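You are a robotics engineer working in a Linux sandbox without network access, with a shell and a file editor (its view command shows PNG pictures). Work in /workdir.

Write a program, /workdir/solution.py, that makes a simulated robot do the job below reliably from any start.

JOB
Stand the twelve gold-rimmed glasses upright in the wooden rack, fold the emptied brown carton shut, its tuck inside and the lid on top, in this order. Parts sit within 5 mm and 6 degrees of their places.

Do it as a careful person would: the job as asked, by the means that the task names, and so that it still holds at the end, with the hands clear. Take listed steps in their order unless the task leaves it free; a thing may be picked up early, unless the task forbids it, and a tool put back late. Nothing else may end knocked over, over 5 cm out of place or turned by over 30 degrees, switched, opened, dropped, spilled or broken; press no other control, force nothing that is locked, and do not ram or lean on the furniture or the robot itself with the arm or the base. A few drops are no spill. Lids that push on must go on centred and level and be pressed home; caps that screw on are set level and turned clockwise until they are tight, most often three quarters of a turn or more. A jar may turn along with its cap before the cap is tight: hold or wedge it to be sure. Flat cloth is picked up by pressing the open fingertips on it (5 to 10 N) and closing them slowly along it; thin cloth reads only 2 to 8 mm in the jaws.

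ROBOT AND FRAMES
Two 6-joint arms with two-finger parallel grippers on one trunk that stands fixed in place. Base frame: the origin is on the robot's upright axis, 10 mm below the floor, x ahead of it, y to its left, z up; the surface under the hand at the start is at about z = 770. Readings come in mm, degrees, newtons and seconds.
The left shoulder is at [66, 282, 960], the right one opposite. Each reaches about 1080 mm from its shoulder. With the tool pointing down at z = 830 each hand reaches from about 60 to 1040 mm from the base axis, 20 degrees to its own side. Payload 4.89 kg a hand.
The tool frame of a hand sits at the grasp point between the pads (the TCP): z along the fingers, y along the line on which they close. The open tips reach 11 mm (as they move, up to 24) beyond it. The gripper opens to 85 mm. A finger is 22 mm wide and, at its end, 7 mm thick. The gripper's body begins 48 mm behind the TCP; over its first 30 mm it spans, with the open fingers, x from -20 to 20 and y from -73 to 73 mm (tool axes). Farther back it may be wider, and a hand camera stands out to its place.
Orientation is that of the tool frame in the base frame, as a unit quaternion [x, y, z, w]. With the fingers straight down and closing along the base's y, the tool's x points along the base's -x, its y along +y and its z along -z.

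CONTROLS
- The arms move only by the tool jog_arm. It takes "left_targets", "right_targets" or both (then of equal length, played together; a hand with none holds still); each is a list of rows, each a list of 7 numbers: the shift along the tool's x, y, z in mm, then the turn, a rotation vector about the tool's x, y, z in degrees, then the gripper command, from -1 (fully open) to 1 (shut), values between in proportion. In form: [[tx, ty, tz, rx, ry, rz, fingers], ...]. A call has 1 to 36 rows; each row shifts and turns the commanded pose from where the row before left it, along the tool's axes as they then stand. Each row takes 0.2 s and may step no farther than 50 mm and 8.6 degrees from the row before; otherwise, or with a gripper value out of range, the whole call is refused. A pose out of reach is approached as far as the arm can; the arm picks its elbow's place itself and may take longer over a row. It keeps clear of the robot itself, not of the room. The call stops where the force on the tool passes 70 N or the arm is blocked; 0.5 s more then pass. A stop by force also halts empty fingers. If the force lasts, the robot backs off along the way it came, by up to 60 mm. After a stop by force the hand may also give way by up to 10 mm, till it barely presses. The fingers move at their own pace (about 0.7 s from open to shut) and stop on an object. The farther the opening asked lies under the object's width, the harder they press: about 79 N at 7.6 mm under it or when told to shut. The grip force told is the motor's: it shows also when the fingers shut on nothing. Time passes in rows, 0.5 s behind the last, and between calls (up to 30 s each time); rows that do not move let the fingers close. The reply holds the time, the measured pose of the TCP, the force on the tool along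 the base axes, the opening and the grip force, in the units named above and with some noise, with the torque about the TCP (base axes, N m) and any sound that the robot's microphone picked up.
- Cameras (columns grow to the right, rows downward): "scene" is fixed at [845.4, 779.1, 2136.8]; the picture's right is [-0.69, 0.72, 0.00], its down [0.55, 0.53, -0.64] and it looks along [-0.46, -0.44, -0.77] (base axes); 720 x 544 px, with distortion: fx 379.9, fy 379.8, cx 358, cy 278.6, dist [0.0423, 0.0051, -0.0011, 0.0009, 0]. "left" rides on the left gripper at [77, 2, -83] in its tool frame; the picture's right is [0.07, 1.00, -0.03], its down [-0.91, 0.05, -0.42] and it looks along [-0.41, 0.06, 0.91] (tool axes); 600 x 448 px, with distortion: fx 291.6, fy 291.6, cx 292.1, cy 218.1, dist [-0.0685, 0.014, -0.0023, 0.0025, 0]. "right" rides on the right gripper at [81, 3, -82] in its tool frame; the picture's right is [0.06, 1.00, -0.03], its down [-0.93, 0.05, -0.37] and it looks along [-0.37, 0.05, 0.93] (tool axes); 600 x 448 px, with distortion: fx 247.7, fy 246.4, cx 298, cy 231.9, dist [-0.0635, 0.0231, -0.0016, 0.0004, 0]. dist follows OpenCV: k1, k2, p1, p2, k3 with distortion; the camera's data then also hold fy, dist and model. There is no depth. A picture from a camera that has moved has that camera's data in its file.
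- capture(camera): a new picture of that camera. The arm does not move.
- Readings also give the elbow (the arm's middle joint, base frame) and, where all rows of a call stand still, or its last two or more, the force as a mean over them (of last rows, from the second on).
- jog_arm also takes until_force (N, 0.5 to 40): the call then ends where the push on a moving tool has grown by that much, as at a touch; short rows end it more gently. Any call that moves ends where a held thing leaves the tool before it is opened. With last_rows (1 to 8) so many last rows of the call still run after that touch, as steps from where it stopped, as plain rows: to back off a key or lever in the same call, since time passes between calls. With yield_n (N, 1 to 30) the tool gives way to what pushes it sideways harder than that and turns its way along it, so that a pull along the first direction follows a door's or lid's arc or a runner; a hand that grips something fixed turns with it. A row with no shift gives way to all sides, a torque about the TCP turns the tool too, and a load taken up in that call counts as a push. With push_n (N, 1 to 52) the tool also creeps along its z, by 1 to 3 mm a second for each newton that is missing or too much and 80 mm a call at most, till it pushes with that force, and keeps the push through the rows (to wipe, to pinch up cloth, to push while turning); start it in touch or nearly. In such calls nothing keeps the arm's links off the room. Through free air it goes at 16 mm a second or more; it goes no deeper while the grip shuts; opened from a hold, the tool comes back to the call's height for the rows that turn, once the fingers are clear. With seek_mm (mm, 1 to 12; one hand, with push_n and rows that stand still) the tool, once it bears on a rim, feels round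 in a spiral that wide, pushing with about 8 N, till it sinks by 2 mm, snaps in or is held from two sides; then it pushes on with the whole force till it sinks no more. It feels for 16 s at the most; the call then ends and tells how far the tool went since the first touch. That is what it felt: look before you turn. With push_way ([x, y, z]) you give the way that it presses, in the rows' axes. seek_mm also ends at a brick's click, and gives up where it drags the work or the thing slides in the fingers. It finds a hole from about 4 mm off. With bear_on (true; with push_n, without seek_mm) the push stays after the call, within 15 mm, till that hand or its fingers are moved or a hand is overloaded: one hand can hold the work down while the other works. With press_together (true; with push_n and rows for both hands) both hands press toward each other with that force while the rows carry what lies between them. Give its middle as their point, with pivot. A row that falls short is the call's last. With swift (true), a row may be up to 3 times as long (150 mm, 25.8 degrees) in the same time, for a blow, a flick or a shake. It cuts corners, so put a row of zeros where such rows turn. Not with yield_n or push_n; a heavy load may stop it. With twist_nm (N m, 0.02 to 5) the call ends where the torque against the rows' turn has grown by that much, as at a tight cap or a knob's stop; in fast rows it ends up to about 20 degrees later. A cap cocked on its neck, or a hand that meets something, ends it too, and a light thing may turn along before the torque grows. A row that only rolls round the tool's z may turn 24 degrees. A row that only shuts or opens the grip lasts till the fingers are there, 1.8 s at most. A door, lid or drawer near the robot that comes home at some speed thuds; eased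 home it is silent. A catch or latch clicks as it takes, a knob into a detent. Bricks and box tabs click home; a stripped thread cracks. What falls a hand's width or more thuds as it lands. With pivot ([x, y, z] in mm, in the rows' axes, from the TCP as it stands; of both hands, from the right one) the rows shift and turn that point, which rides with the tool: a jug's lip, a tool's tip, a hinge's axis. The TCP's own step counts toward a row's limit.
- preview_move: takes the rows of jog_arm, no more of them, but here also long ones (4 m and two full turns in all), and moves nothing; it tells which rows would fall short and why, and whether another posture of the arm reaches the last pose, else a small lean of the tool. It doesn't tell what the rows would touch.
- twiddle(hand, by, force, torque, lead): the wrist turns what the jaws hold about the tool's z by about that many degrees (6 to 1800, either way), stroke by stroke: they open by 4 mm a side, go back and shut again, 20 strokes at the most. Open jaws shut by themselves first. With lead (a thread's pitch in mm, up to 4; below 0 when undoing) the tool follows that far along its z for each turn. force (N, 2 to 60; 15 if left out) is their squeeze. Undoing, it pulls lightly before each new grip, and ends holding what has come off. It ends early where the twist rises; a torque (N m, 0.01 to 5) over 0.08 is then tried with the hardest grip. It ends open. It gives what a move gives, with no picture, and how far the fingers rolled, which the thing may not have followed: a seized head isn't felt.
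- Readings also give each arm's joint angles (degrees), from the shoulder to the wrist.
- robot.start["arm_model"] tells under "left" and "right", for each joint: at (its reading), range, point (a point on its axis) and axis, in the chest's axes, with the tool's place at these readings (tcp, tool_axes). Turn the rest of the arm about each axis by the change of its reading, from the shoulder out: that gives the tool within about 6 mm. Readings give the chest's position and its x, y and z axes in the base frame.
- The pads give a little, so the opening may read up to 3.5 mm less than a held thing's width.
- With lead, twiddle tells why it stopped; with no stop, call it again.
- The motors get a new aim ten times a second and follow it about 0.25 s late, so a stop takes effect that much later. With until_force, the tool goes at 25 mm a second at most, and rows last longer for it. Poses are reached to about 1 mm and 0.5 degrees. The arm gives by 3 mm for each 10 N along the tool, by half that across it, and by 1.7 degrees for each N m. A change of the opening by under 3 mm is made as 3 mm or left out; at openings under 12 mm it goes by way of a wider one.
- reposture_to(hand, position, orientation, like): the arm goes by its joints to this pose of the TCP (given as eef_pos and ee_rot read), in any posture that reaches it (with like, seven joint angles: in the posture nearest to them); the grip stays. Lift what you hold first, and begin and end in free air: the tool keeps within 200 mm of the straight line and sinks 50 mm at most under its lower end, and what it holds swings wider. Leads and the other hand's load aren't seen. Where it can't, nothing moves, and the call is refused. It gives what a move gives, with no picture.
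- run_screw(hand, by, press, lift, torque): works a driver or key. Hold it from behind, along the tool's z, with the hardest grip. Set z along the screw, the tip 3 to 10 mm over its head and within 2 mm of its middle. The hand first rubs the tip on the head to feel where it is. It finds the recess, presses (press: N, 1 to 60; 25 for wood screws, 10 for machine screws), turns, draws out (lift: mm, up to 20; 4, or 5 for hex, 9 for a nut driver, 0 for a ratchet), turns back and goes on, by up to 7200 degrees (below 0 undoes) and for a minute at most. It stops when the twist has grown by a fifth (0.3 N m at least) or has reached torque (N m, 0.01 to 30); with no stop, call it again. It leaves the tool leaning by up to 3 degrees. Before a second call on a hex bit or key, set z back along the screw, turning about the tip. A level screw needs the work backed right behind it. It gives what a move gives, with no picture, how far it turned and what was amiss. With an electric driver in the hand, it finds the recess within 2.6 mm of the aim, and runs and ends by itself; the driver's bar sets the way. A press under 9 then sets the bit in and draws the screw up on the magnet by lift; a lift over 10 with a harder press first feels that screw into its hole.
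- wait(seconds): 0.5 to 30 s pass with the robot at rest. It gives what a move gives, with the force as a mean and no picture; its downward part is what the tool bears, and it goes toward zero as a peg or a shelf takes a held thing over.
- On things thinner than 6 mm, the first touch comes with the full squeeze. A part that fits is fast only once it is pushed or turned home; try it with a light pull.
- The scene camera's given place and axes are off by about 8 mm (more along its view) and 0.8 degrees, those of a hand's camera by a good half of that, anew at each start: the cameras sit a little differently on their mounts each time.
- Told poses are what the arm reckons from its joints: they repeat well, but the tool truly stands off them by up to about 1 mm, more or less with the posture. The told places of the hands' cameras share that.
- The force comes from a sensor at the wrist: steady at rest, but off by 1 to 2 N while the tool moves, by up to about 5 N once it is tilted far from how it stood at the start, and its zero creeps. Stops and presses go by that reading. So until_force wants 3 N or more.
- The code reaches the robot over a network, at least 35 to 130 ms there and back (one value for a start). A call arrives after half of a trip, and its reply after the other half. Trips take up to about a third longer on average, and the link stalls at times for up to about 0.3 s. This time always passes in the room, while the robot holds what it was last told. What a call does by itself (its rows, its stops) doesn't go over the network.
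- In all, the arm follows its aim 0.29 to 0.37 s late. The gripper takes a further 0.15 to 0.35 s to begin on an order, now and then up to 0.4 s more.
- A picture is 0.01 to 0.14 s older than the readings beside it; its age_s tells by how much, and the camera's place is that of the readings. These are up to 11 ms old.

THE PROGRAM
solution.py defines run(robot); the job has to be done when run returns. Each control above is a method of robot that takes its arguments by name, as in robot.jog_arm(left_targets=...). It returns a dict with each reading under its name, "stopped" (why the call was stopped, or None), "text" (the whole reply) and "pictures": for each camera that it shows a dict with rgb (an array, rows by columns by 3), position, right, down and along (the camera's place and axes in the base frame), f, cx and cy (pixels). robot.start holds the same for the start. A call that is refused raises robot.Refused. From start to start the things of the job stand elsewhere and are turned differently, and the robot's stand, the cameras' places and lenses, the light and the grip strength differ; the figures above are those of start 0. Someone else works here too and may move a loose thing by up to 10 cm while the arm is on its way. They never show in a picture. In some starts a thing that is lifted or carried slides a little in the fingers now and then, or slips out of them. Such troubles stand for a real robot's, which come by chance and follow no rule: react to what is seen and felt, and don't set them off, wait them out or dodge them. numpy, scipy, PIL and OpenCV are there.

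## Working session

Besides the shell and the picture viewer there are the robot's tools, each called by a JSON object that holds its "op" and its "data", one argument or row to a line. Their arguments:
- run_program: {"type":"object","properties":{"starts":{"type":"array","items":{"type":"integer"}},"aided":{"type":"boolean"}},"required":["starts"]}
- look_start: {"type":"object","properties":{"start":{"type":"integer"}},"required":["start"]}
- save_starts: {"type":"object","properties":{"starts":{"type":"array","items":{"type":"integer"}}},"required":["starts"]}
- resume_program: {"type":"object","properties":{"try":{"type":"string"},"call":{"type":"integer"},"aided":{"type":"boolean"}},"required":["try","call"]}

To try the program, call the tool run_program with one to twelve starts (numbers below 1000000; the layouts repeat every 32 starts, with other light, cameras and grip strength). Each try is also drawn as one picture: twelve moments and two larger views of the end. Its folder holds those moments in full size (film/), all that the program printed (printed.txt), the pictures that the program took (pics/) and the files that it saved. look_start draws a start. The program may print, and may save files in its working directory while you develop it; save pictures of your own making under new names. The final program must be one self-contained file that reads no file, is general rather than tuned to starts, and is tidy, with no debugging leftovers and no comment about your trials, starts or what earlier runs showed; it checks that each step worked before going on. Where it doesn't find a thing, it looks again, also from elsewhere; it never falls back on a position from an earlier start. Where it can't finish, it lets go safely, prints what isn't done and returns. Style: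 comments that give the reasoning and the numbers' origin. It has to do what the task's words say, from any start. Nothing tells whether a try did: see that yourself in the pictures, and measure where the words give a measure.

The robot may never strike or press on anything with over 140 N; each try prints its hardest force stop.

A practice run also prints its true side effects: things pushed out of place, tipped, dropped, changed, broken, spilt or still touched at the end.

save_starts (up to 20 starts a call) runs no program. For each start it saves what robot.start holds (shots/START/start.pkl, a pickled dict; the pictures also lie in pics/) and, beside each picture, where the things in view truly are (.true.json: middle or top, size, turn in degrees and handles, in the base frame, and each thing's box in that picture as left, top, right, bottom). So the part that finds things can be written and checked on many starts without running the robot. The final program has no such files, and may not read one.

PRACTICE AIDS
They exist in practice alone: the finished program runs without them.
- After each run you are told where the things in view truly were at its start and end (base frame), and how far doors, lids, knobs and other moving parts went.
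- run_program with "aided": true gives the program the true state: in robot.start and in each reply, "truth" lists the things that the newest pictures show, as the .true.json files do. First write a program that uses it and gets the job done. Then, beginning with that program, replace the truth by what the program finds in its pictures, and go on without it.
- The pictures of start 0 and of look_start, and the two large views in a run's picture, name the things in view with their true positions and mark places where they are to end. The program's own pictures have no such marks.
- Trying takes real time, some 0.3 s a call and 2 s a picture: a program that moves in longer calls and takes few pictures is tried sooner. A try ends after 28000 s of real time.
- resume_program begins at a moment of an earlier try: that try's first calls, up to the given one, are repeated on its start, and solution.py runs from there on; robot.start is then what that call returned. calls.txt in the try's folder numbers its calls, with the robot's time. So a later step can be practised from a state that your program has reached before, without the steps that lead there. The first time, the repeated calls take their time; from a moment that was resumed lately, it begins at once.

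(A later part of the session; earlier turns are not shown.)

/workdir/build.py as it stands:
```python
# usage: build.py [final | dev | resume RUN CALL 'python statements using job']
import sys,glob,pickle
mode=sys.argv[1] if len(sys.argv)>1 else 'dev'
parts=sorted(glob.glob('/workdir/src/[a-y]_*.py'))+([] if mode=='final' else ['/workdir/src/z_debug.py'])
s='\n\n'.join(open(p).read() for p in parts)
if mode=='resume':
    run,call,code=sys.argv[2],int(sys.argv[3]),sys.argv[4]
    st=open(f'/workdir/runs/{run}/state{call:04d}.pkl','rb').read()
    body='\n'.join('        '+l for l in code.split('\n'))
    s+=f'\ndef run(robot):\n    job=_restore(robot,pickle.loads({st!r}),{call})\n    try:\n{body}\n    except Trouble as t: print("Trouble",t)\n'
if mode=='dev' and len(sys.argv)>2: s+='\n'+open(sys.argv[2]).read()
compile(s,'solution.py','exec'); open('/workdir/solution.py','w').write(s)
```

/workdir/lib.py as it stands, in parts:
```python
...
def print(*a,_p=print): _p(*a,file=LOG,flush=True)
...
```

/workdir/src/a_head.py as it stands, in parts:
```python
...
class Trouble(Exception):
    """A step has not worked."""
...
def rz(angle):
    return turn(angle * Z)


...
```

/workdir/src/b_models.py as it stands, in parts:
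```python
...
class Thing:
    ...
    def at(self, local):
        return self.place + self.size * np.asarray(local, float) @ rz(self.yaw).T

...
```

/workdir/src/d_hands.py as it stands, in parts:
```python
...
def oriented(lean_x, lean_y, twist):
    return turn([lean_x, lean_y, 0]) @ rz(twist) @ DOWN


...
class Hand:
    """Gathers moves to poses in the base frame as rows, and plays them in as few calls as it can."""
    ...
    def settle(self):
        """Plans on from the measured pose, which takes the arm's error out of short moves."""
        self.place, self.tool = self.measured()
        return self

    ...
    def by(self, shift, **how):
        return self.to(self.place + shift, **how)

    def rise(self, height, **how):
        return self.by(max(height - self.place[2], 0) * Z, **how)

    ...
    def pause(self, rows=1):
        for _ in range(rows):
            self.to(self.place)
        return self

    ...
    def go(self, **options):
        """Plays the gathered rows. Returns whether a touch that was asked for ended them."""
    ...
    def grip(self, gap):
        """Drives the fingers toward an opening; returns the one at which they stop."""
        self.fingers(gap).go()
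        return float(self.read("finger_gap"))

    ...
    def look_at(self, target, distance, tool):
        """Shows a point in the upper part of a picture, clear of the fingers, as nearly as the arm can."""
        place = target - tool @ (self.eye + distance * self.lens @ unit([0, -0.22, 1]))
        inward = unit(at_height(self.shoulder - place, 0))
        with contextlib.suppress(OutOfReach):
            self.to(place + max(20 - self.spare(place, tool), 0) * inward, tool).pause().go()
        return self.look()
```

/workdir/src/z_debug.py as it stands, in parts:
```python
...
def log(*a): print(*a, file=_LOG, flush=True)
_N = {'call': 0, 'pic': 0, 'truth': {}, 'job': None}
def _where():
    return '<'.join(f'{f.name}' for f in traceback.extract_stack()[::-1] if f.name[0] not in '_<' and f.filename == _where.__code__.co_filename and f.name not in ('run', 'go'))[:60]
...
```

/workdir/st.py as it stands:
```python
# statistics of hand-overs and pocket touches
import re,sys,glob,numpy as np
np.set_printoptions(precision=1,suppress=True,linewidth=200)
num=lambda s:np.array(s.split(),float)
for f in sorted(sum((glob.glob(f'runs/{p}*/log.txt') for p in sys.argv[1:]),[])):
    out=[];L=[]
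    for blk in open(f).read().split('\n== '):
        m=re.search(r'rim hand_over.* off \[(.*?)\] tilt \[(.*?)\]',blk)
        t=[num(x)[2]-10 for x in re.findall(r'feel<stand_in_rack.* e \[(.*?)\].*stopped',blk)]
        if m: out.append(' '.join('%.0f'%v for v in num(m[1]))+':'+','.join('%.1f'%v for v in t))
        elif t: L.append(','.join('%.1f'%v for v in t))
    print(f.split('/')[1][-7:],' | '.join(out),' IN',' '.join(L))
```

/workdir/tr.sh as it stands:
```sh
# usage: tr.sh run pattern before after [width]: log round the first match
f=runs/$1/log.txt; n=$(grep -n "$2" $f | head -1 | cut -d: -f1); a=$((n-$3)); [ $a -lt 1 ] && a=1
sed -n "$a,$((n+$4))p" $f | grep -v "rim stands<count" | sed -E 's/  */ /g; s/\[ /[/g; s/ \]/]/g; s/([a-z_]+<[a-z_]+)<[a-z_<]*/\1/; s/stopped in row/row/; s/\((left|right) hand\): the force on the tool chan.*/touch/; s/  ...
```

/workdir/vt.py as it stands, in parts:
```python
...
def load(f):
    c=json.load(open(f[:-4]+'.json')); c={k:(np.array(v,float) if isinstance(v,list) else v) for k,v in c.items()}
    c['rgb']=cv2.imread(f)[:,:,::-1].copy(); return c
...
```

View /workdir/runs/096_start97/film.png

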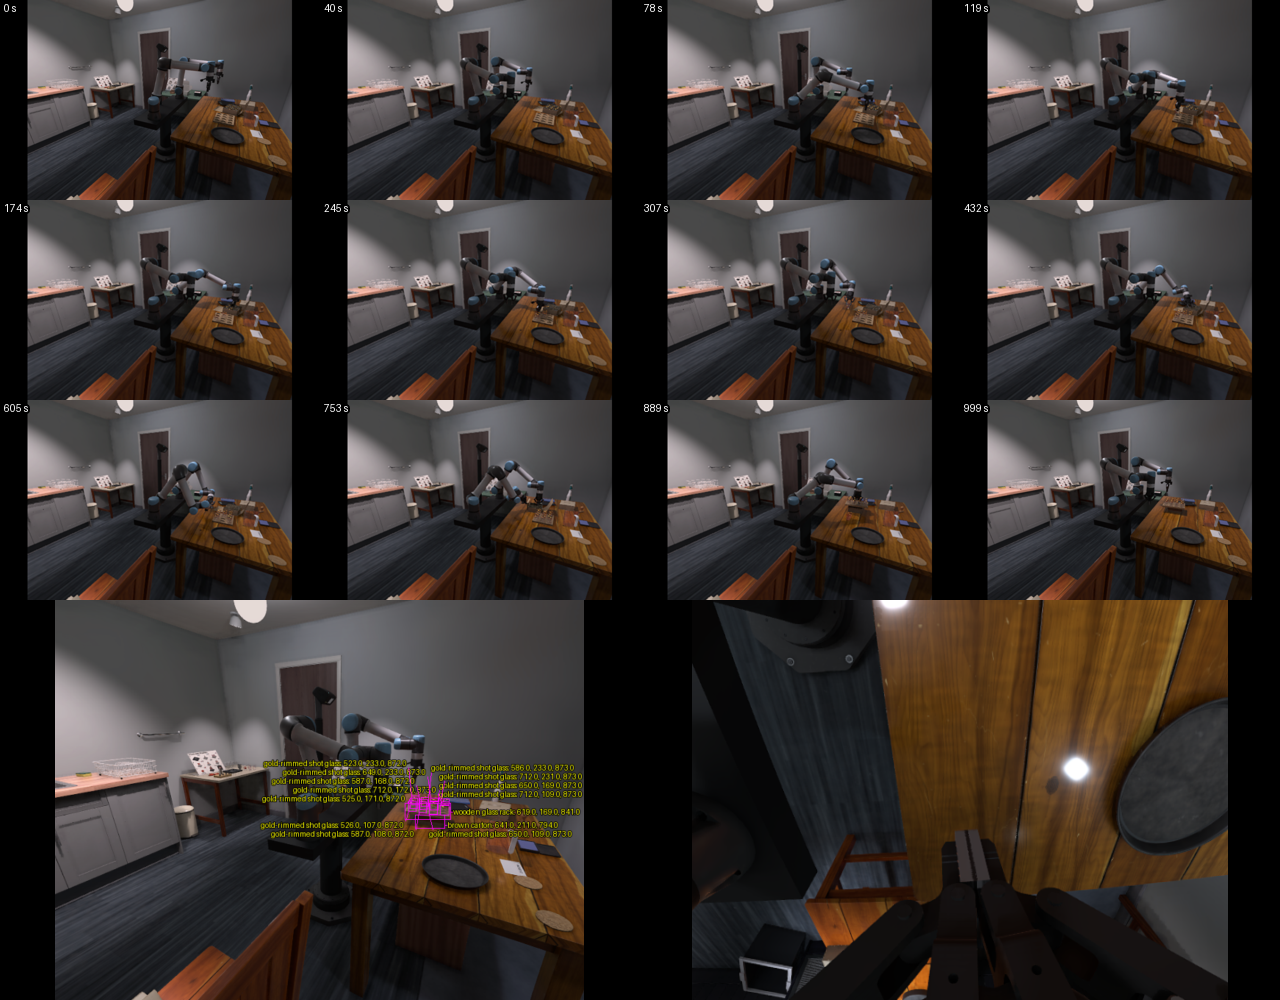

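```bash
cd /workdir && grep "^== " runs/096_start101/log.txt | tail -8; cat > /tmp/code.txt <<'EOF'
def show(tag):
    T={}
    for c in ('scene','right','left'):
        r=robot.capture(camera=c); T.update({t['name'][13:]:t.get('now',t.get('tilt')) for t in r['truth'] if t['name'].startswith('brown')})
    print(tag,round(r['t']),T,r['left_force'])
L,R,C=job.left,job.right,job.scene.carton
R.look_at(C.at([0,-20,60]),330,rz(C.yaw)@oriented(40,0,90)); show('held')
L.settle()
for k in (4,4,6,10,20,30): L.by(k*Z,step=2).pause(3).go(); show(k)
L.by(150*Z+100*Y,step=10).go(); show('free'); robot.wait(seconds=30); show('30s')
R.rise(1100); R.look_at(C.at([80,-20,60]),330,rz(C.yaw)@oriented(20,20,130)); show('back')
EOF
python3 build.py resume 096_start101 $(grep "^== weigh_down" runs/096_start101/log.txt | awk '{print $NF}') "$(cat /tmp/code.txt)"
```

```text
== fold () after call 287
== raise_front () after call 292
== fold_flap () after call 301
== fold_lid () after call 309
== weigh_down () after call 318
== take_rack () after call 318
== rack_loose () after call 347
== rack_loose () after call 363
```

{"op": "resume_program", "data": {
  "try": "096_start101",
  "call": 318,
  "aided": true
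}}

```text
start 101: the program crashed; ended at 767 s after 7 calls; force stops 0; side effects: dozen carton lid is still touched; picture: runs/099_start101/film.png
truly, at the start (base frame, mm): wooden glass rack middle [678.0, -113.0, 778.0], turned -87.0 degrees; gold-rimmed shot glass middle [837.0, 233.0, 802.0], turned -89.0 degrees; gold-rimmed shot glass middle [837.0, 183.0, 802.0], turned -89.0 degrees; gold-rimmed shot glass middle [838.0, 133.0, 802.0], turned -89.0 degrees; gold-rimmed shot glass middle [839.0, 83.0, 802.0], turned -89.0 degrees; gold-rimmed shot glass middle [785.0, 232.0, 802.0], turned -89.0 degrees; gold-rimmed shot glass middle [786.0, 182.0, 802.0], turned -89.0 degrees; gold-rimmed shot glass middle [786.0, 132.0, 802.0], turned -89.0 degrees; gold-rimmed shot glass middle [787.0, 82.0, 802.0], turned -89.0 degrees; gold-rimmed shot glass middle [733.0, 232.0, 802.0], turned -89.0 degrees; gold-rimmed shot glass middle [734.0, 182.0, 802.0], turned -89.0 degrees; gold-rimmed shot glass middle [735.0, 131.0, 802.0], turned -89.0 degrees; gold-rimmed shot glass middle [735.0, 81.0, 802.0], turned -89.0 degrees; brown carton middle [786.0, 157.0, 801.0], turned -89.0 degrees; kitchen scale tare button middle [603.0, 420.0, 788.0], slid to -0.0 (shut 0.0, open 2.0); kitchen scale middle [689.0, 475.0, 778.0], turned -90.0 degrees
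truly, at the end (base frame, mm): wooden glass rack middle [678.0, -113.0, 778.0], turned -87.0 degrees; gold-rimmed shot glass middle [733.0, -20.0, 808.0], turned -89.0 degrees; gold-rimmed shot glass middle [621.0, -207.0, 808.0], turned 53.0 degrees; gold-rimmed shot glass middle [620.0, -147.0, 808.0], turned -89.0 degrees; gold-rimmed shot glass middle [683.0, -202.0, 808.0], turned 52.0 degrees; gold-rimmed shot glass middle [680.0, -143.0, 808.0], turned 50.0 degrees; gold-rimmed shot glass middle [676.0, -83.0, 808.0], turned -88.0 degrees; gold-rimmed shot glass middle [742.0, -200.0, 808.0], turned 53.0 degrees; gold-rimmed shot glass middle [671.0, -23.0, 808.0], turned -89.0 degrees; gold-rimmed shot glass middle [616.0, -87.0, 808.0], turned -89.0 degrees; gold-rimmed shot glass middle [739.0, -140.0, 808.0], turned 53.0 degrees; gold-rimmed shot glass middle [613.0, -25.0, 808.0], turned -88.0 degrees; gold-rimmed shot glass middle [737.0, -79.0, 808.0], turned 53.0 degrees; brown carton middle [635.0, 132.0, 801.0], turned -89.0 degrees; brown carton slotted tuck middle [606.0, 131.0, 825.0], turned to -0.3 degrees (shut 0.0, open 80.0); brown carton lid middle [653.0, 132.0, 837.0], turned to -0.0 degrees (shut 0.0, open 100.0)
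truly, parts that move: kitchen scale tare button slides from 0 (shut) to 2 (open) mm: -0 at the start, -0 to -0 on the way, -0 at the end; brown carton lid turns from 0 (shut) to 100 (open) degrees: 60 at the start, -0 to 60.4 on the way, -0 at the end; brown carton slotted tuck turns from 0 (shut) to 80 (open) degrees: 40 at the start, -0.4 to 40.1 on the way, -0.3 at the end; brown carton front wall turns from 0 (shut) to 90 (open) degrees: 90 at the start, 90 to 90 on the way, 90 at the end; brown carton top flap turns from 0 (shut) to 100 (open) degrees: 87 at the start, -0 to 91.1 on the way, -0 at the end; brown carton back wall turns from 0 (shut) to 90 (open) degrees: 40.1 at the start, 40.1 to 41.8 on the way, 41.8 at the end
Traceback (most recent call last):
  File "solution.py", line 1601, in run
    R.look_at(C.at([0,-20,60]),330,rz(C.yaw)@oriented(40,0,90)); show('held')
                                                                 ~~~~^^^^^^^^
  File "solution.py", line 1599, in show
    print(tag,round(r['t']),T,r['left_force'])
                    ~^^^^^
KeyError: 't'
```

```bash
cd /workdir && sed -i "s/round(r\['t'\]),T,r\['left_force'\]/T,job.link.reply['left_force']/" /tmp/code.txt && python3 build.py resume 096_start101 318 "$(cat /tmp/code.txt)"
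```

```text
(no output)
```

{"op": "resume_program", "data": {
  "try": "096_start101",
  "call": 318,
  "aided": true
}}

```text
start 101: the program ran to its end; ended at 825 s after 44 calls; force stops 0; side effects: none; picture: runs/100_start101/film.png
truly, at the start (base frame, mm): wooden glass rack middle [678.0, -113.0, 778.0], turned -87.0 degrees; gold-rimmed shot glass middle [837.0, 233.0, 802.0], turned -89.0 degrees; gold-rimmed shot glass middle [837.0, 183.0, 802.0], turned -89.0 degrees; gold-rimmed shot glass middle [838.0, 133.0, 802.0], turned -89.0 degrees; gold-rimmed shot glass middle [839.0, 83.0, 802.0], turned -89.0 degrees; gold-rimmed shot glass middle [785.0, 232.0, 802.0], turned -89.0 degrees; gold-rimmed shot glass middle [786.0, 182.0, 802.0], turned -89.0 degrees; gold-rimmed shot glass middle [786.0, 132.0, 802.0], turned -89.0 degrees; gold-rimmed shot glass middle [787.0, 82.0, 802.0], turned -89.0 degrees; gold-rimmed shot glass middle [733.0, 232.0, 802.0], turned -89.0 degrees; gold-rimmed shot glass middle [734.0, 182.0, 802.0], turned -89.0 degrees; gold-rimmed shot glass middle [735.0, 131.0, 802.0], turned -89.0 degrees; gold-rimmed shot glass middle [735.0, 81.0, 802.0], turned -89.0 degrees; brown carton middle [786.0, 157.0, 801.0], turned -89.0 degrees; kitchen scale tare button middle [603.0, 420.0, 788.0], slid to -0.0 (shut 0.0, open 2.0); kitchen scale middle [689.0, 475.0, 778.0], turned -90.0 degrees
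truly, at the end (base frame, mm): wooden glass rack middle [678.0, -113.0, 778.0], turned -87.0 degrees; gold-rimmed shot glass middle [733.0, -20.0, 808.0], turned -89.0 degrees; gold-rimmed shot glass middle [621.0, -207.0, 808.0], turned 53.0 degrees; gold-rimmed shot glass middle [620.0, -147.0, 808.0], turned -89.0 degrees; gold-rimmed shot glass middle [683.0, -202.0, 808.0], turned 52.0 degrees; gold-rimmed shot glass middle [680.0, -143.0, 808.0], turned 50.0 degrees; gold-rimmed shot glass middle [676.0, -83.0, 808.0], turned -88.0 degrees; gold-rimmed shot glass middle [742.0, -200.0, 808.0], turned 53.0 degrees; gold-rimmed shot glass middle [671.0, -23.0, 808.0], turned -89.0 degrees; gold-rimmed shot glass middle [616.0, -87.0, 808.0], turned -89.0 degrees; gold-rimmed shot glass middle [739.0, -140.0, 808.0], turned 53.0 degrees; gold-rimmed shot glass middle [613.0, -25.0, 808.0], turned -88.0 degrees; gold-rimmed shot glass middle [737.0, -79.0, 808.0], turned 53.0 degrees; brown carton middle [634.0, 132.0, 801.0], turned -89.0 degrees; brown carton lid middle [803.0, 135.0, 854.0], turned to 58.3 degrees (shut 0.0, open 100.0); brown carton back wall middle [743.0, 134.0, 786.0], turned to 62.1 degrees (shut 0.0, open 90.0)
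truly, parts that move: kitchen scale tare button slides from 0 (shut) to 2 (open) mm: -0 at the start, -0 to -0 on the way, -0 at the end; brown carton slotted tuck turns from 0 (shut) to 80 (open) degrees: -0.3 at the start, -0.3 to -0.3 on the way, -0.3 at the end; brown carton lid turns from 0 (shut) to 100 (open) degrees: -0 at the start, -0 to 58.3 on the way, 58.3 at the end; brown carton back wall turns from 0 (shut) to 90 (open) degrees: 3.4 at the start, 3.4 to 62.1 on the way, 62.1 at the end
held {'': 0, 'slotted tuck': -0.3, 'lid': -0.0} [-3.7, -0.9, 15.8]
4 {'': 0, 'slotted tuck': -0.3, 'lid': -0.0} [0.5, 0.6, 6.0]
4 {'': 0, 'slotted tuck': -0.3, 'lid': -0.0} [0.1, -0.2, -1.3]
6 {'': 0, 'lid': -0.0, 'back wall': 3.4} [0.7, 0.4, -1.0]
10 {'': 0, 'lid': -0.0, 'back wall': 9.0} [0.4, -0.2, -1.7]
20 {'': 0, 'lid': -0.0, 'back wall': 19.0} [0.6, 0.1, -0.5]
30 {'': 0, 'lid': 24.9, 'back wall': 47.8} [0.7, 0.0, -0.9]
free {'': 0, 'lid': 41.8, 'back wall': 55.2} [-0.4, 0.2, -1.3]
30s {'': 0, 'lid': 58.3, 'back wall': 62.1} [-0.4, 0.2, -1.3]
back {'': 0, 'lid': 58.3, 'back wall': 62.1} [0.2, 0.1, -1.1]
```

```bash
cd /workdir && grep -n "push_n\|wait(" e[0-9].py e1[0-9].py e2[0-9].py e3[0-4].py | sed -E 's/^(e[0-9]+).py:[0-9]+: */\1 /; s/\[float\(x\) for x in ([^]]*\]?)\]/\1/g' | cut -c1-230
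```

```text
e11 robot.wait(seconds=5); hinge(b,(Rt,))
e13 b.go(L,[(P(53,51.3,65+24+4),RL)]); b.go(L,[(P(53,51.3,65+24-8),RL)],step=2,until_force=6); b.still(L,4,push_n=8,bear_on=True)
e13 b.go(Rt,[corner(np.array([-50,62]),11)],step=2,until_force=8); b.still(Rt,4,push_n=10); print(b.last['text'][-300:]); hinge(b,(L,Rt),True)
e14 b.go(Rt,[on(RR,[-50,70],[0,1],-35),on(RR,[-67,69.5],[0,1],-35)],step=5); b.still(Rt,4,push_n=8,push_way=RR.T@-Z,bear_on=True)
e14 b.still(L,5,push_n=8); hinge(b,(L,Rt),True); sync(b,L); p=b.cmd[L][0]
e15 b.still(Rt,8,push_n=35,push_way=RR.T@-Z,bear_on=True)
e15 b.go(L,[on(R,[125,z],[1,0],0),on(R,[84,z],[1,0],0)],step=6); b.still(L,4); b.still(L,10,push_n=f,push_way=way); hinge(b,(L,),True)
e16 b.go(L,[on(RL,[-20,73],[0,1],40)],step=15); b.still(L,10,push_n=30,bear_on=True)
e16 b.still(Rt,14,push_n=14,push_way=RR.T@rz(yaw)@[1,0,0]); hinge(b,(Rt,),True)
e16 robot.wait(seconds=20); hinge(b,(L,Rt),True)
e17 robot.wait(seconds=30); hinge(b,(L,))
e19 def rel(tag): b.go(L,arc); robot.wait(seconds=3); print(tag); hinge(b,(L,))
e19 b.go(L,arc[30:]); robot.wait(seconds=3); hinge(b,(L,))
e19 for k in range(4): robot.wait(seconds=30)
e19 shut(); b.still(L,12,push_n=40); b.still(L,10,push_n=40); sync(b,L); rel('pressed')
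e19 shut(); b.go(L,[on(RL,[74*sc,71*sc],[0,1],0)],step=8); b.still(L,12,push_n=20)
e19 sync(b,L); p=b.cmd[L][0]; b.go(L,[(p+[0,80,0],RL),(p+[0,-80,0],RL),(p,RL)],step=10,push_n=6); sync(b,L)
e19 shut(); b.still(L,5,push_n=8); sync(b,L); p=b.cmd[L][0]
e20 b.still(L,5,push_n=8); sync(b,L); p,R=b.cmd[L]
e21 b.still(L,8,push_n=48,bear_on=True)
e21 b.go(Rt,[on(RR,[-78,74],[0,1],-85)],step=10); b.still(Rt,8,push_n=8,push_way=W([0,0,-1])); hinge(b,(Rt,),True)
e21 p=b.cmd[Rt][0]; b.go(Rt,[(p+d,RR),(p,RR)],step=10,push_n=8,push_way=W([0,0,-1])); hinge(b,(Rt,),True)
e21 b.go(Rt,[low(-125),low(-88)],step=10); b.still(Rt,10,push_n=8,push_way=W([1,0,0])); hinge(b,(Rt,),True)
e21 p=b.cmd[Rt][0]; b.go(Rt,[(p+d,RR),(p,RR)],step=10,push_n=7,push_way=W([1,0,0])); hinge(b,(Rt,),True)
e21 p=b.cmd[L][0]; b.go(L,[(p+25*Z,RL)],step=2);  b.go(L,[(p+120*Z,RL)],step=8); robot.wait(seconds=5); hinge(b,(L,Rt),True)
e22 to(40,l); robot.wait(seconds=3); h=H(); to(40,70); robot.wait(seconds=2); print('##',l,h,H())
e22 to(a,0); robot.wait(seconds=3); h=H(); to(42,0); to(42,20); robot.wait(seconds=2); print('##',a,h,H()); to(42,0)
e23 b.still(Rt,20,push_n=40,push_way=W([0,0,-1]))
e23 p=b.cmd[L][0]; b.go(L,[(p+25*Z,RL)],step=2);  b.go(L,[(p+120*Z,RL)],step=8); robot.wait(seconds=5); hinge(b,(L,Rt),True)
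e24 b.go(L,[tk(-230)]); b.go(L,[tk(-204)],step=3); hinge(b,(L,)); b.go(L,[tk(-230)],step=3); robot.wait(seconds=2); hinge(b,(L,))
e24 b.go(L,[pin(40,l1)+(G(40),),pin(40,l1,180)],step=10); robot.wait(seconds=3); hinge(b,(L,))
e25 b.go(L,[pin(30,11)+(G(14),),pin(30,11,180)],step=10); robot.wait(seconds=3); hinge(b,(L,))
e25 b.go(L,[lid(50,l) for l in np.linspace(50,0,12)]+[lid(a,0) for a in np.linspace(50,0,16)]); robot.wait(seconds=3); hinge(b,(L,))
e25 b.go(L,[lid(a,0) for a in np.linspace(0,50,22)]); robot.wait(seconds=3); hinge(b,(L,))
e25 for k in range(30): robot.wait(seconds=30)
e25 b.go(L,[lid(a,0) for a in np.linspace(0,50,22)]); robot.wait(seconds=3); hinge(b,(L,))
e26 b.go(L,[pin(1,35)+(G(14),),pin(1,35,180)],step=10); robot.wait(seconds=3); hinge(b,(L,))
e26 b.go(L,[lid(50,l) for l in np.linspace(50,0,12)]+[lid(a,0) for a in np.linspace(50,0,16)]); robot.wait(seconds=3); hinge(b,(L,))
e26 b.go(L,[lid(a,0) for a in np.linspace(0,50,22)]); robot.wait(seconds=3); hinge(b,(L,))
e30 hinge(b,(L,Rt)); robot.wait(seconds=10)
e31 b.go(L,[pin(a,0) for a in np.linspace(80,60,5)]); b.go(L,[pin(60,0)+(G(14),),pin(60,0,180)],step=10); robot.wait(seconds=3); hinge(b,(L,))
e32 b.go(L,[(P(53,51.3,65+24+2),RL)]); b.still(L,5,push_n=8,bear_on=True)
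e32 b.go(L,[(P(53,51.3,65+24+2),RL)]); b.still(L,5,push_n=8,bear_on=True); b.go(Rt,[on(RR,F0+79*e(x),[-1,0],-45) for x in np.linspace(75,89,6)],step=5)
e32 b.go(Rt,[on(RR,[-50,76],[0,1],-45),on(RR,[-50,70],[0,1],-45),on(RR,[-67,69.5],[0,1],-45)],step=4); b.still(Rt,6,push_n=25,push_way=RR.T@-Z,bear_on=True); hinge(b,(L,Rt))
e32 b.still(L,6,push_n=25,bear_on=True); hinge(b,(L,Rt),True)
e32 p=b.cmd[Rt][0]; b.go(Rt,[(p+30*Z,RR),(p+[-100,-50,60],RR)],step=10); robot.wait(seconds=3)
e32 sync(b,L); p=b.cmd[L][0]; b.go(L,[(p+25*Z,RL)],step=2);  b.go(L,[(p+120*Z,RL)],step=8); robot.wait(seconds=3); hinge(b,(L,Rt),True)
e33 b.go(L,[(P(-76,77,160),RL),(P(53,51.3,160),RL,1),(P(53,51.3,65+24+2),RL)]); b.still(L,5,push_n=8,bear_on=True); hinge(b,(L,Rt),True)
e33 b.go(Rt,[on(RR,[-50,76],[0,1],-35),on(RR,[-50,70],[0,1],-35),on(RR,[-64,69.5],[0,1],-35)],step=4); b.still(Rt,6,push_n=25,push_way=RR.T@-Z,bear_on=True); hinge(b,(L,Rt),True)
e33 b.still(L,16,push_n=50,bear_on=True); hinge(b,(L,Rt),True)
e33 p=b.cmd[Rt][0]; b.go(Rt,[(p+30*Z,RR),(p+[-100,-50,60],RR)],step=10); robot.wait(seconds=3)
e33 sync(b,L); p=b.cmd[L][0]; b.go(L,[(p+35*Z,RL)],step=2);  b.go(L,[(p+120*Z,RL)],step=8); robot.wait(seconds=3); hinge(b,(L,Rt),True)
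e34 b.go(L,[(P(53,51.3,160),RL,1),(P(53,51.3,65+24+2),RL)]); b.still(L,5,push_n=10,bear_on=True)
```

```bash
cd /workdir && for r in runs/096_*; do echo -n "${r#runs/096_start}: "; sed -n '/^== fold ()/,$p' $r/log.txt | grep -o "^== [a-z_]*\|stuck=[-0-9.]*" | sed 's/stuck=//; s/== /|/' | grep -v "take_rack\|rack_loose" | uniq | tr '\n' ' '; echo; done; sed -n '/^== raise_front/,/^== fold_lid/p' runs/096_start97/log.txt | sed -E 's/  */ /g; s/([a-z_]+<[a-z_]+)<[a-z_<]*/\1/' | cut -c1-130
```

```text
101: |fold 40.1 |raise_front 2.3 |fold_flap -0.4 |fold_lid -0.3 |weigh_down -0.3 
114: |fold 2.4 |raise_front 1.6 |fold_flap 0.2 |fold_lid 0.2 |weigh_down 0.2 
116: |fold 40.2 |raise_front 2.2 |fold_flap -0.2 |fold_lid -0.1 |weigh_down -0.1 
119: |fold 40.2 |raise_front 2.0 |fold_flap -0.9 |fold_lid -0.8 |weigh_down -0.8 
120: |fold 40.2 |raise_front 2.7 |fold_flap 1.2 |fold_lid 1.3 |weigh_down 1.3 
121: |fold 40.2 |raise_front 3.3 |fold_flap 0.9 |fold_lid 1.0 |weigh_down 1.0 
124: |fold 40.1 |raise_front 2.9 |fold_flap 1.5 |fold_lid 1.6 |weigh_down 1.6 
125: 
97: |fold 40.2 |raise_front 4.2 |fold_flap 3.1 |fold_lid 3.1 |weigh_down 3.1 
99: |fold 40.2 |raise_front 1.4 |fold_flap 0.8 |fold_lid 0.9 |weigh_down 0.9 
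== raise_front () after call 312
c313 r t725 look<pin [650. 136.9 967. ] e [-0.9 -0.4 -0.7] F [-0.4 1.9 -0.2] gap 0.0 
c314 CAP 64 right look<pin C[639,212,795]-90/1 stuck=4.2 tflap=91.4
 fit carton[640.1 210.8 760.4] -0.2 1.022 q0.97 seen1.00
c315 r t727 bear_down<press [667.2 144.9 854.1] e [0.7 0.4 0.5] F [-0.6 2.3 0.3] gap 0.0 
c316 r t729 bear_down<press [667.9 144.7 845.4] e [ 1.4 0.2 -8.2] F [-0.3 3.1 15.1] gap 0.0 
 lowest 60.3
c317 l t732 raise_front<fold [473.3 288. 859.3] e [ 0.9 -1.9 -0.5] F [ 4.8 -1.7 -3. ] gap 1.5 
c318 r t734 arrive<raise_front [400.4 175.7 903.5] e [ 0.4 0.6 -15.3] F [-1.3 2.7 -0.7] gap 0.0 
c319 r t736 raise_front<fold [441.2 174.9 812.9] e [ 0.3 -0.1 -0. ] F [-2.1 2.7 -0.5] gap 0.0 
c320 l t738 grip<release [472.5 288.6 859.2] e [ 0.1 -1.3 -0.6] F [-0.8 0.3 1.1] gap 14.1 
c321 l t739 raise_front<fold [493. 288.9 888.5] e [ 0. -1. 0.4] F [-0.4 0.4 1.3] gap 14.1 
== fold_flap () after call 321
c322 l t741 look<pin [640.2 261.6 969.5] e [-0. -0.3 1.2] F [-1. -0.3 0. ] gap 0.0 
c323 CAP 65 left look<pin C[637,210,794]-90/0 stuck=3.1 tflap=88.3
 fit carton[638.1 209.9 760.4] 0.2 1.022 q0.94 seen0.74
c324 l t743 bear_down<press [664.8 209.6 854. ] e [ 0.1 -0.5 -0.2] F [-0.3 -0.5 0.6] gap 0.0 
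c325 l t745 bear_down<press [665.6 209.6 848.9] e [ 0.9 -0.5 -5.3] F [-0.2 -0.9 15.3] gap 0.0 
 lowest 63.0
c326 r t753 bear_down<press [519.4 172.1 856. ] e [-59.4 2.7 0.9] F [-1.5 2.2 -1.1] gap 0.0 
c327 r t761 bear_down<press [549.8 172.2 869.5] e [-29. 2.8 14.4] F [-1.4 2.4 -0.6] gap 0.0 
c328 r t769 bear_down<press [578.5 169. 856.1] e [-0.3 -0.4 1. ] F [-1.2 2.7 -0.5] gap 0.0 
c329 r t771 bear_down<press [579. 169.1 849.7] e [ 0.2 -0.3 -5.4] F [-1.8 2. 15.2] gap 0.0 thud 
 lowest 64.7
== fold_lid () after call 329
```

```bash
cd /workdir && cat x2.py; grep -h "left the tool" runs/0[7-9]*/log.txt | grep "^c" | sed -E 's/  */ /g; s/ e \[.*gap/ gap/; s/\(left hand.*|\(right hand.*//' | cut -c1-150
```

```text
# artificial drops
_rng=np.random.default_rng(); _K={'n':0}
def _drop(h,tag):
    h.go(); free=h.load.free; g=h.gap; h.grip(free); h.grip(g); log('DROP',tag); raise Trouble('test drop '+tag)
_h0=Glasses.hand_over
def _h(self):
    L,R,s=self.left,self.right,self.scene
    k=len(self.upturned)
    if k in _K: return _h0(self)
    _K[k]=1; u=_rng.uniform
    if k==5: L.by([u(-8,8),u(-8,8),0]); _drop(L,'cell')
    if k==4: L.over([520,60,0],s.table+140); L.to([480,60,s.table+130],oriented(u(-30,0),u(-20,20),u(-90,90))); _drop(L,'table')
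    if k==3: _h0(self); R.to(at_height(s.rack.at([u(-120,0),u(-90,0),0]),self.clear()),rz(45)@ry(-20)@DOWN); _drop(R,'rack')
    if k==2: L.by(rz(s.carton.yaw)@[u(-180,-60),u(-60,0),0]); _drop(L,'flap')
    return _h0(self)
Glasses.hand_over=_h
c203 l t471 arrive<hand_over<rack_upturned<unpack [829.3 245.6 908.9] gap 30.4 stopped in row 7 
c249 l t544 grip<release<make_room [844.1 203.6 888.4] gap 31.7 stopped in row 6 
c359 r t866 arrive<set_rack<weigh_down<work [ 736.9 -124.2 882. ] gap 0.0 stopped in row 18 
c271 l t594 arrive<hand_over<turn_into_rack<rack_upturned<unpack<work [671.9 114.5 887.4] gap 32.8 stopped in row 6 
c265 l t596 feel<make_room<rack_upturned<unpack<work [809.4 296.4 914. ] gap 35.7 stopped in row 11 
c238 l t519 feel<make_room<rack_upturned<unpack<work [867.2 100.1 904.2] gap 36.4 stopped in row 6 
c213 l t459 arrive<hand_over<turn_into_rack<rack_upturned<unpack<work [756.5 175.9 913.2] gap 37.5 stopped in row 7 
c273 l t584 look_at<look_round<look_for_one<recover [ 749.5 108.8 1007. ] gap 0.0 stopped in row 12 
```

```bash
cd /workdir && f=$(grep -l "set_rack.*left the tool" runs/*/log.txt); echo $f; r=$(basename $(dirname $f)); ./tr.sh $r "set_rack.*left the tool" 3 3; cat runs/$r/printed.txt | cut -c1-150; grep -c "" runs/07[0-9]*/log.txt runs/08[0-4]*/log.txt | awk -F: '$2>300{print $1}' | cut -d/ -f2 | tr '\n' ' '; echo; grep -h "arrive<set_rack<weigh" runs/096*/log.txt runs/084*/log.txt | sed -E 's/  */ /g; s/.*F/F/' | tr '\n' ';'; python3 st.py 096 | cut -c1-200
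```

```text
runs/081_start50/log.txt
c356 r t858 feel<take_rack [755.8 -124.4 801.6] e [0.2 0.1 -0.] F [-1.6 -0.6 0.] gap 44.0 
c357 r t860 feel<take_rack [755.6 -124.7 786.8] e [-0. -0.2 7.2] F [-1.5 -0.3 -0.2] gap 44.0 row 10 touch
c358 r t862 grip<take_rack [755.8 -125. 789.] e [0.2 -0.3 0.2] F [-3.1 -0.4 1.3] gap 23.7 
c359 r t866 arrive<set_rack [736.9 -124.2 882.] e [130.1 -243.1 -0.5] F [-1.3 -0.6 -0.3] gap 0.0 row 18 (right hand): the held thing left the tool; th
== recover () after call 359
c360 r t868 grip<release [736.9 -124.4 882.2] e [0. -0.2 0.2] F [-1.4 -0.7 -0.3] gap 44.8 
Trouble: stopped in row 18 (right hand): the held thing left the tool; the commanded pose is now the measured one
Done.
070_start33 070_start34 070_start36 070_start42 070_start50 074_start12 074_start22 074_start31 074_start5 075_start31 075_start33 075_start34 081_start31 081_start33 081_start40 081_start50 081_start59 081_start9 084_start66 084_start68 084_start70 084_start73 084_start75 084_start77 084_start79 084_start81 084_start83 084_start94 
F [ 0.9 0.4 -9.4] gap 23.7 ;F [ 0.4 0.6 -9.5] gap 23.7 ;F [ 0.2 -0.4 -11.2] gap 23.6 ;F [ 0.1 -0.3 -10.4] gap 23.6 ;F [ 0.8 0.5 -10.9] gap 23.6 ;F [ -0.9 -0.1 -12.6] gap 23.5 ;F [ -0.4 -0.1 -13.1] gap 23.5 ;F [ -0.5 0.2 -13.1] gap 23.5 ;F [ 0.4 -0.2 -12.8] gap 23.7 ;F [ 0.8 0.4 -13.4] gap 23.7 ;F [ 0.8 0.2 -13.2] gap 23.7 ;F [ -0.8 0.8 -12.8] gap 23.6 ;F [ -0.5 0.8 -12. ] gap 23.6 ;F [ -0.7 0.6 -13.1] gap 23.6 ;F [ -0.3 0.5 -12.8] gap 23.5 ;F [ 0.1 0.6 -13.1] gap 23.5 ;F [ 0.3 0.3 -12.8] gap 23.5 ;F [ 0. 1. -10.9] gap 23.6 ;F [ -0.8 0.6 -10.1] gap 23.6 ;F [ -0.1 0.1 -13.2] gap 23.5 ;F [ 0.1 0.6 -13.3] gap 23.5 ;F [ 0.1 0.7 -13.4] gap 23.5 ;F [ -0.2 -0.8 -16. ] gap 23.5 ;F [ -0.4 -1.7 -15.1] gap 23.5 ;F [ 0.2 -0.9 -16.2] gap 23.5 ;F [ 0.1 -0.1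 -11.9] gap 23.5 ;F [ 0. -0.8 -11.3] gap 23.5 ;F [ 0.6 -0.4 -11.4] gap 23.5 ;F [ 0. 0.7 -11.7] gap 23.6 ;F [ 0.1 0.7 -11.5] gap 23.6 ;F [ -0.1 0.4 -11. ] gap 23.6 ;F [ 0.6 0.1 -8.3] gap 23.7 ;F [ 0.1 -0.2 -8.1] gap 23.7 ;F [ 0.8 -1. -11.8] gap 23.7 ;F [ 0.8 -1.3 -11.4] gap 23.7 ;F [ 0.6 -1.5 -11.6] gap 23.7 ;F [ -0.3 -0.4 -10.8] gap 23.9 ;F [ -0.4 0.1 -10.5] gap 23.9 ;F [ -0.3 -0.1 -12.6] gap 23.6 ;F [ -0.9 -0.7 -12.5] gap 23.6 ;F [ -0.1 -0.1 -12.7] gap 23.6 ;F [ -0.1 0.3 -12. ] gap 23.5 ;F [ -0.3 -0.7 -11.3] gap 23.5 ;F [ -0.4 0. -12.1] gap 23.5 ;F [ -0.1 -1.3 -10.8] gap 23.5 ;F [ 0.2 -0.2 -10.2] gap 23.5 ;tart101 0 6 -6:0.8 | -0 7 -6:1.7 | 1 6 -5:1.4 | -0 6 -5:1.1 | -0 7 -6:1.9 | 0 7 -5:2.2  IN 0.3 0.2 0.3 1.2 0.3 -0.1 1.4 0.7
tart114 -6 3 -0:-0.1 | -6 3 -0:0.2 | -5 2 0:0.4 | -6 3 -2:0.3 | -2 1 -1:2.5 | -5 3 -2:1.1  IN -0.1 0.0 -0.1 0.1 0.0 0.1 0.1 0.5
tart116 -1 -3 4:1.2 | -1 -2 3:1.4 | 1 -2 3:0.8 | -1 -2 4:1.6 | 1 -1 4:1.9 | -0 -0 4:2.6  IN -0.1 0.3 0.1 -0.1 -0.2 -0.2 0.7 0.3
tart119 0 2 -2:0.2 | 0 3 -3:0.6 | 1 3 -2:1.0 | -0 3 -4:0.6 | 0 4 -2:2.0 | -1 5 -3:2.6  IN 1.2 0.4 1.0 0.4 0.1 0.0 0.8 0.7
tart120 -1 -4 10:1.2 | 1 -1 2:1.2 | 0 -4 6:1.7 | -0 0 2:1.2 | 1 0 2:2.5 | -2 -6 10:2.5  IN 0.1 0.3 0.3 -0.1 0.2 0.1 1.5 0.0
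tart121 0 1 1:1.0 | -0 2 1:0.6 | 1 1 0:1.5 | 0 1 0:1.8 | 1 2 -1:2.7 | 1 3 -0:2.7  IN 0.1 0.4 0.5 1.6 0.1 0.2 0.9 0.8
tart124 -0 -0 0:1.6 | 0 -0 0:0.4 | 1 -1 1:0.1 | 0 -0 1:0.5 | 1 0 2:1.2 | 0 -0 0:1.8  IN 0.8 0.3 0.9 0.2 0.8 1.1 1.1 0.2
tart125 1 2 -2:-0.1 | -0 -1 -2:-2.7 | 0 2 -2:-0.2 | 0 2 -4:-0.6  IN 0.1 0.1 -0.1 -0.1 0.0 0.0
start97 2 -5 2:-0.4 | 3 -2 0:-0.8 | 2 -3 -0:-0.5 | 2 -0 0:-0.5 | 2 1 -3:0.7 | 1 -7 6:0.7  IN 1.0 0.4 1.5 0.9 0.1 0.7 0.0 -0.2
start99 1 2 -1:1.3 | 1 4 -2:0.8 | -1 3 -2:1.4 | 1 4 -1:2.2 | 1 4 -1:2.6 | 2 4 -2:2.2  IN 0.2 0.1 -0.1 0.2 0.0 0.8 0.7 0.2
```

```bash
cd /workdir && cat > x3.py <<'EOF'
# artificial drops soon after a lift
_rng=np.random.default_rng(); _D=set(); _go0=Hand.go
def _go(h,**k):
    g=_N['job'].glasses
    if h.rows and len(h.rows)>4 and h.load and h.load.name=='glass' and not hasattr(h.load,'met') and not k:
        h.load.met=True; stage=len(g.racked),_N['job'].shut
        p=0.1 if h.load.free==0 else 0 if h.place[2]<g.scene.table+125 else 0.25 if h.side=='right' else 0.55
        if stage not in _D and _rng.random()<p:
            _D.add(stage); n=int(_rng.integers(6,12)); gap=h.gap; h.rows=(h.rows+[[0]*6+h.rows[-1][6:]]*8)[:n+1]
            h.rows=[r[:6]+[1-h.load.free/42.5] if i>=n-1 else r for i,r in enumerate(h.rows)]
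            _go0(h); h.settle(); h.grip(gap); log('DROP',_where(),n); raise Trouble('drop')
    return _go0(h,**k)
Hand.go=_go
EOF
python3 build.py dev x3.py
```

```text
(no output)
```

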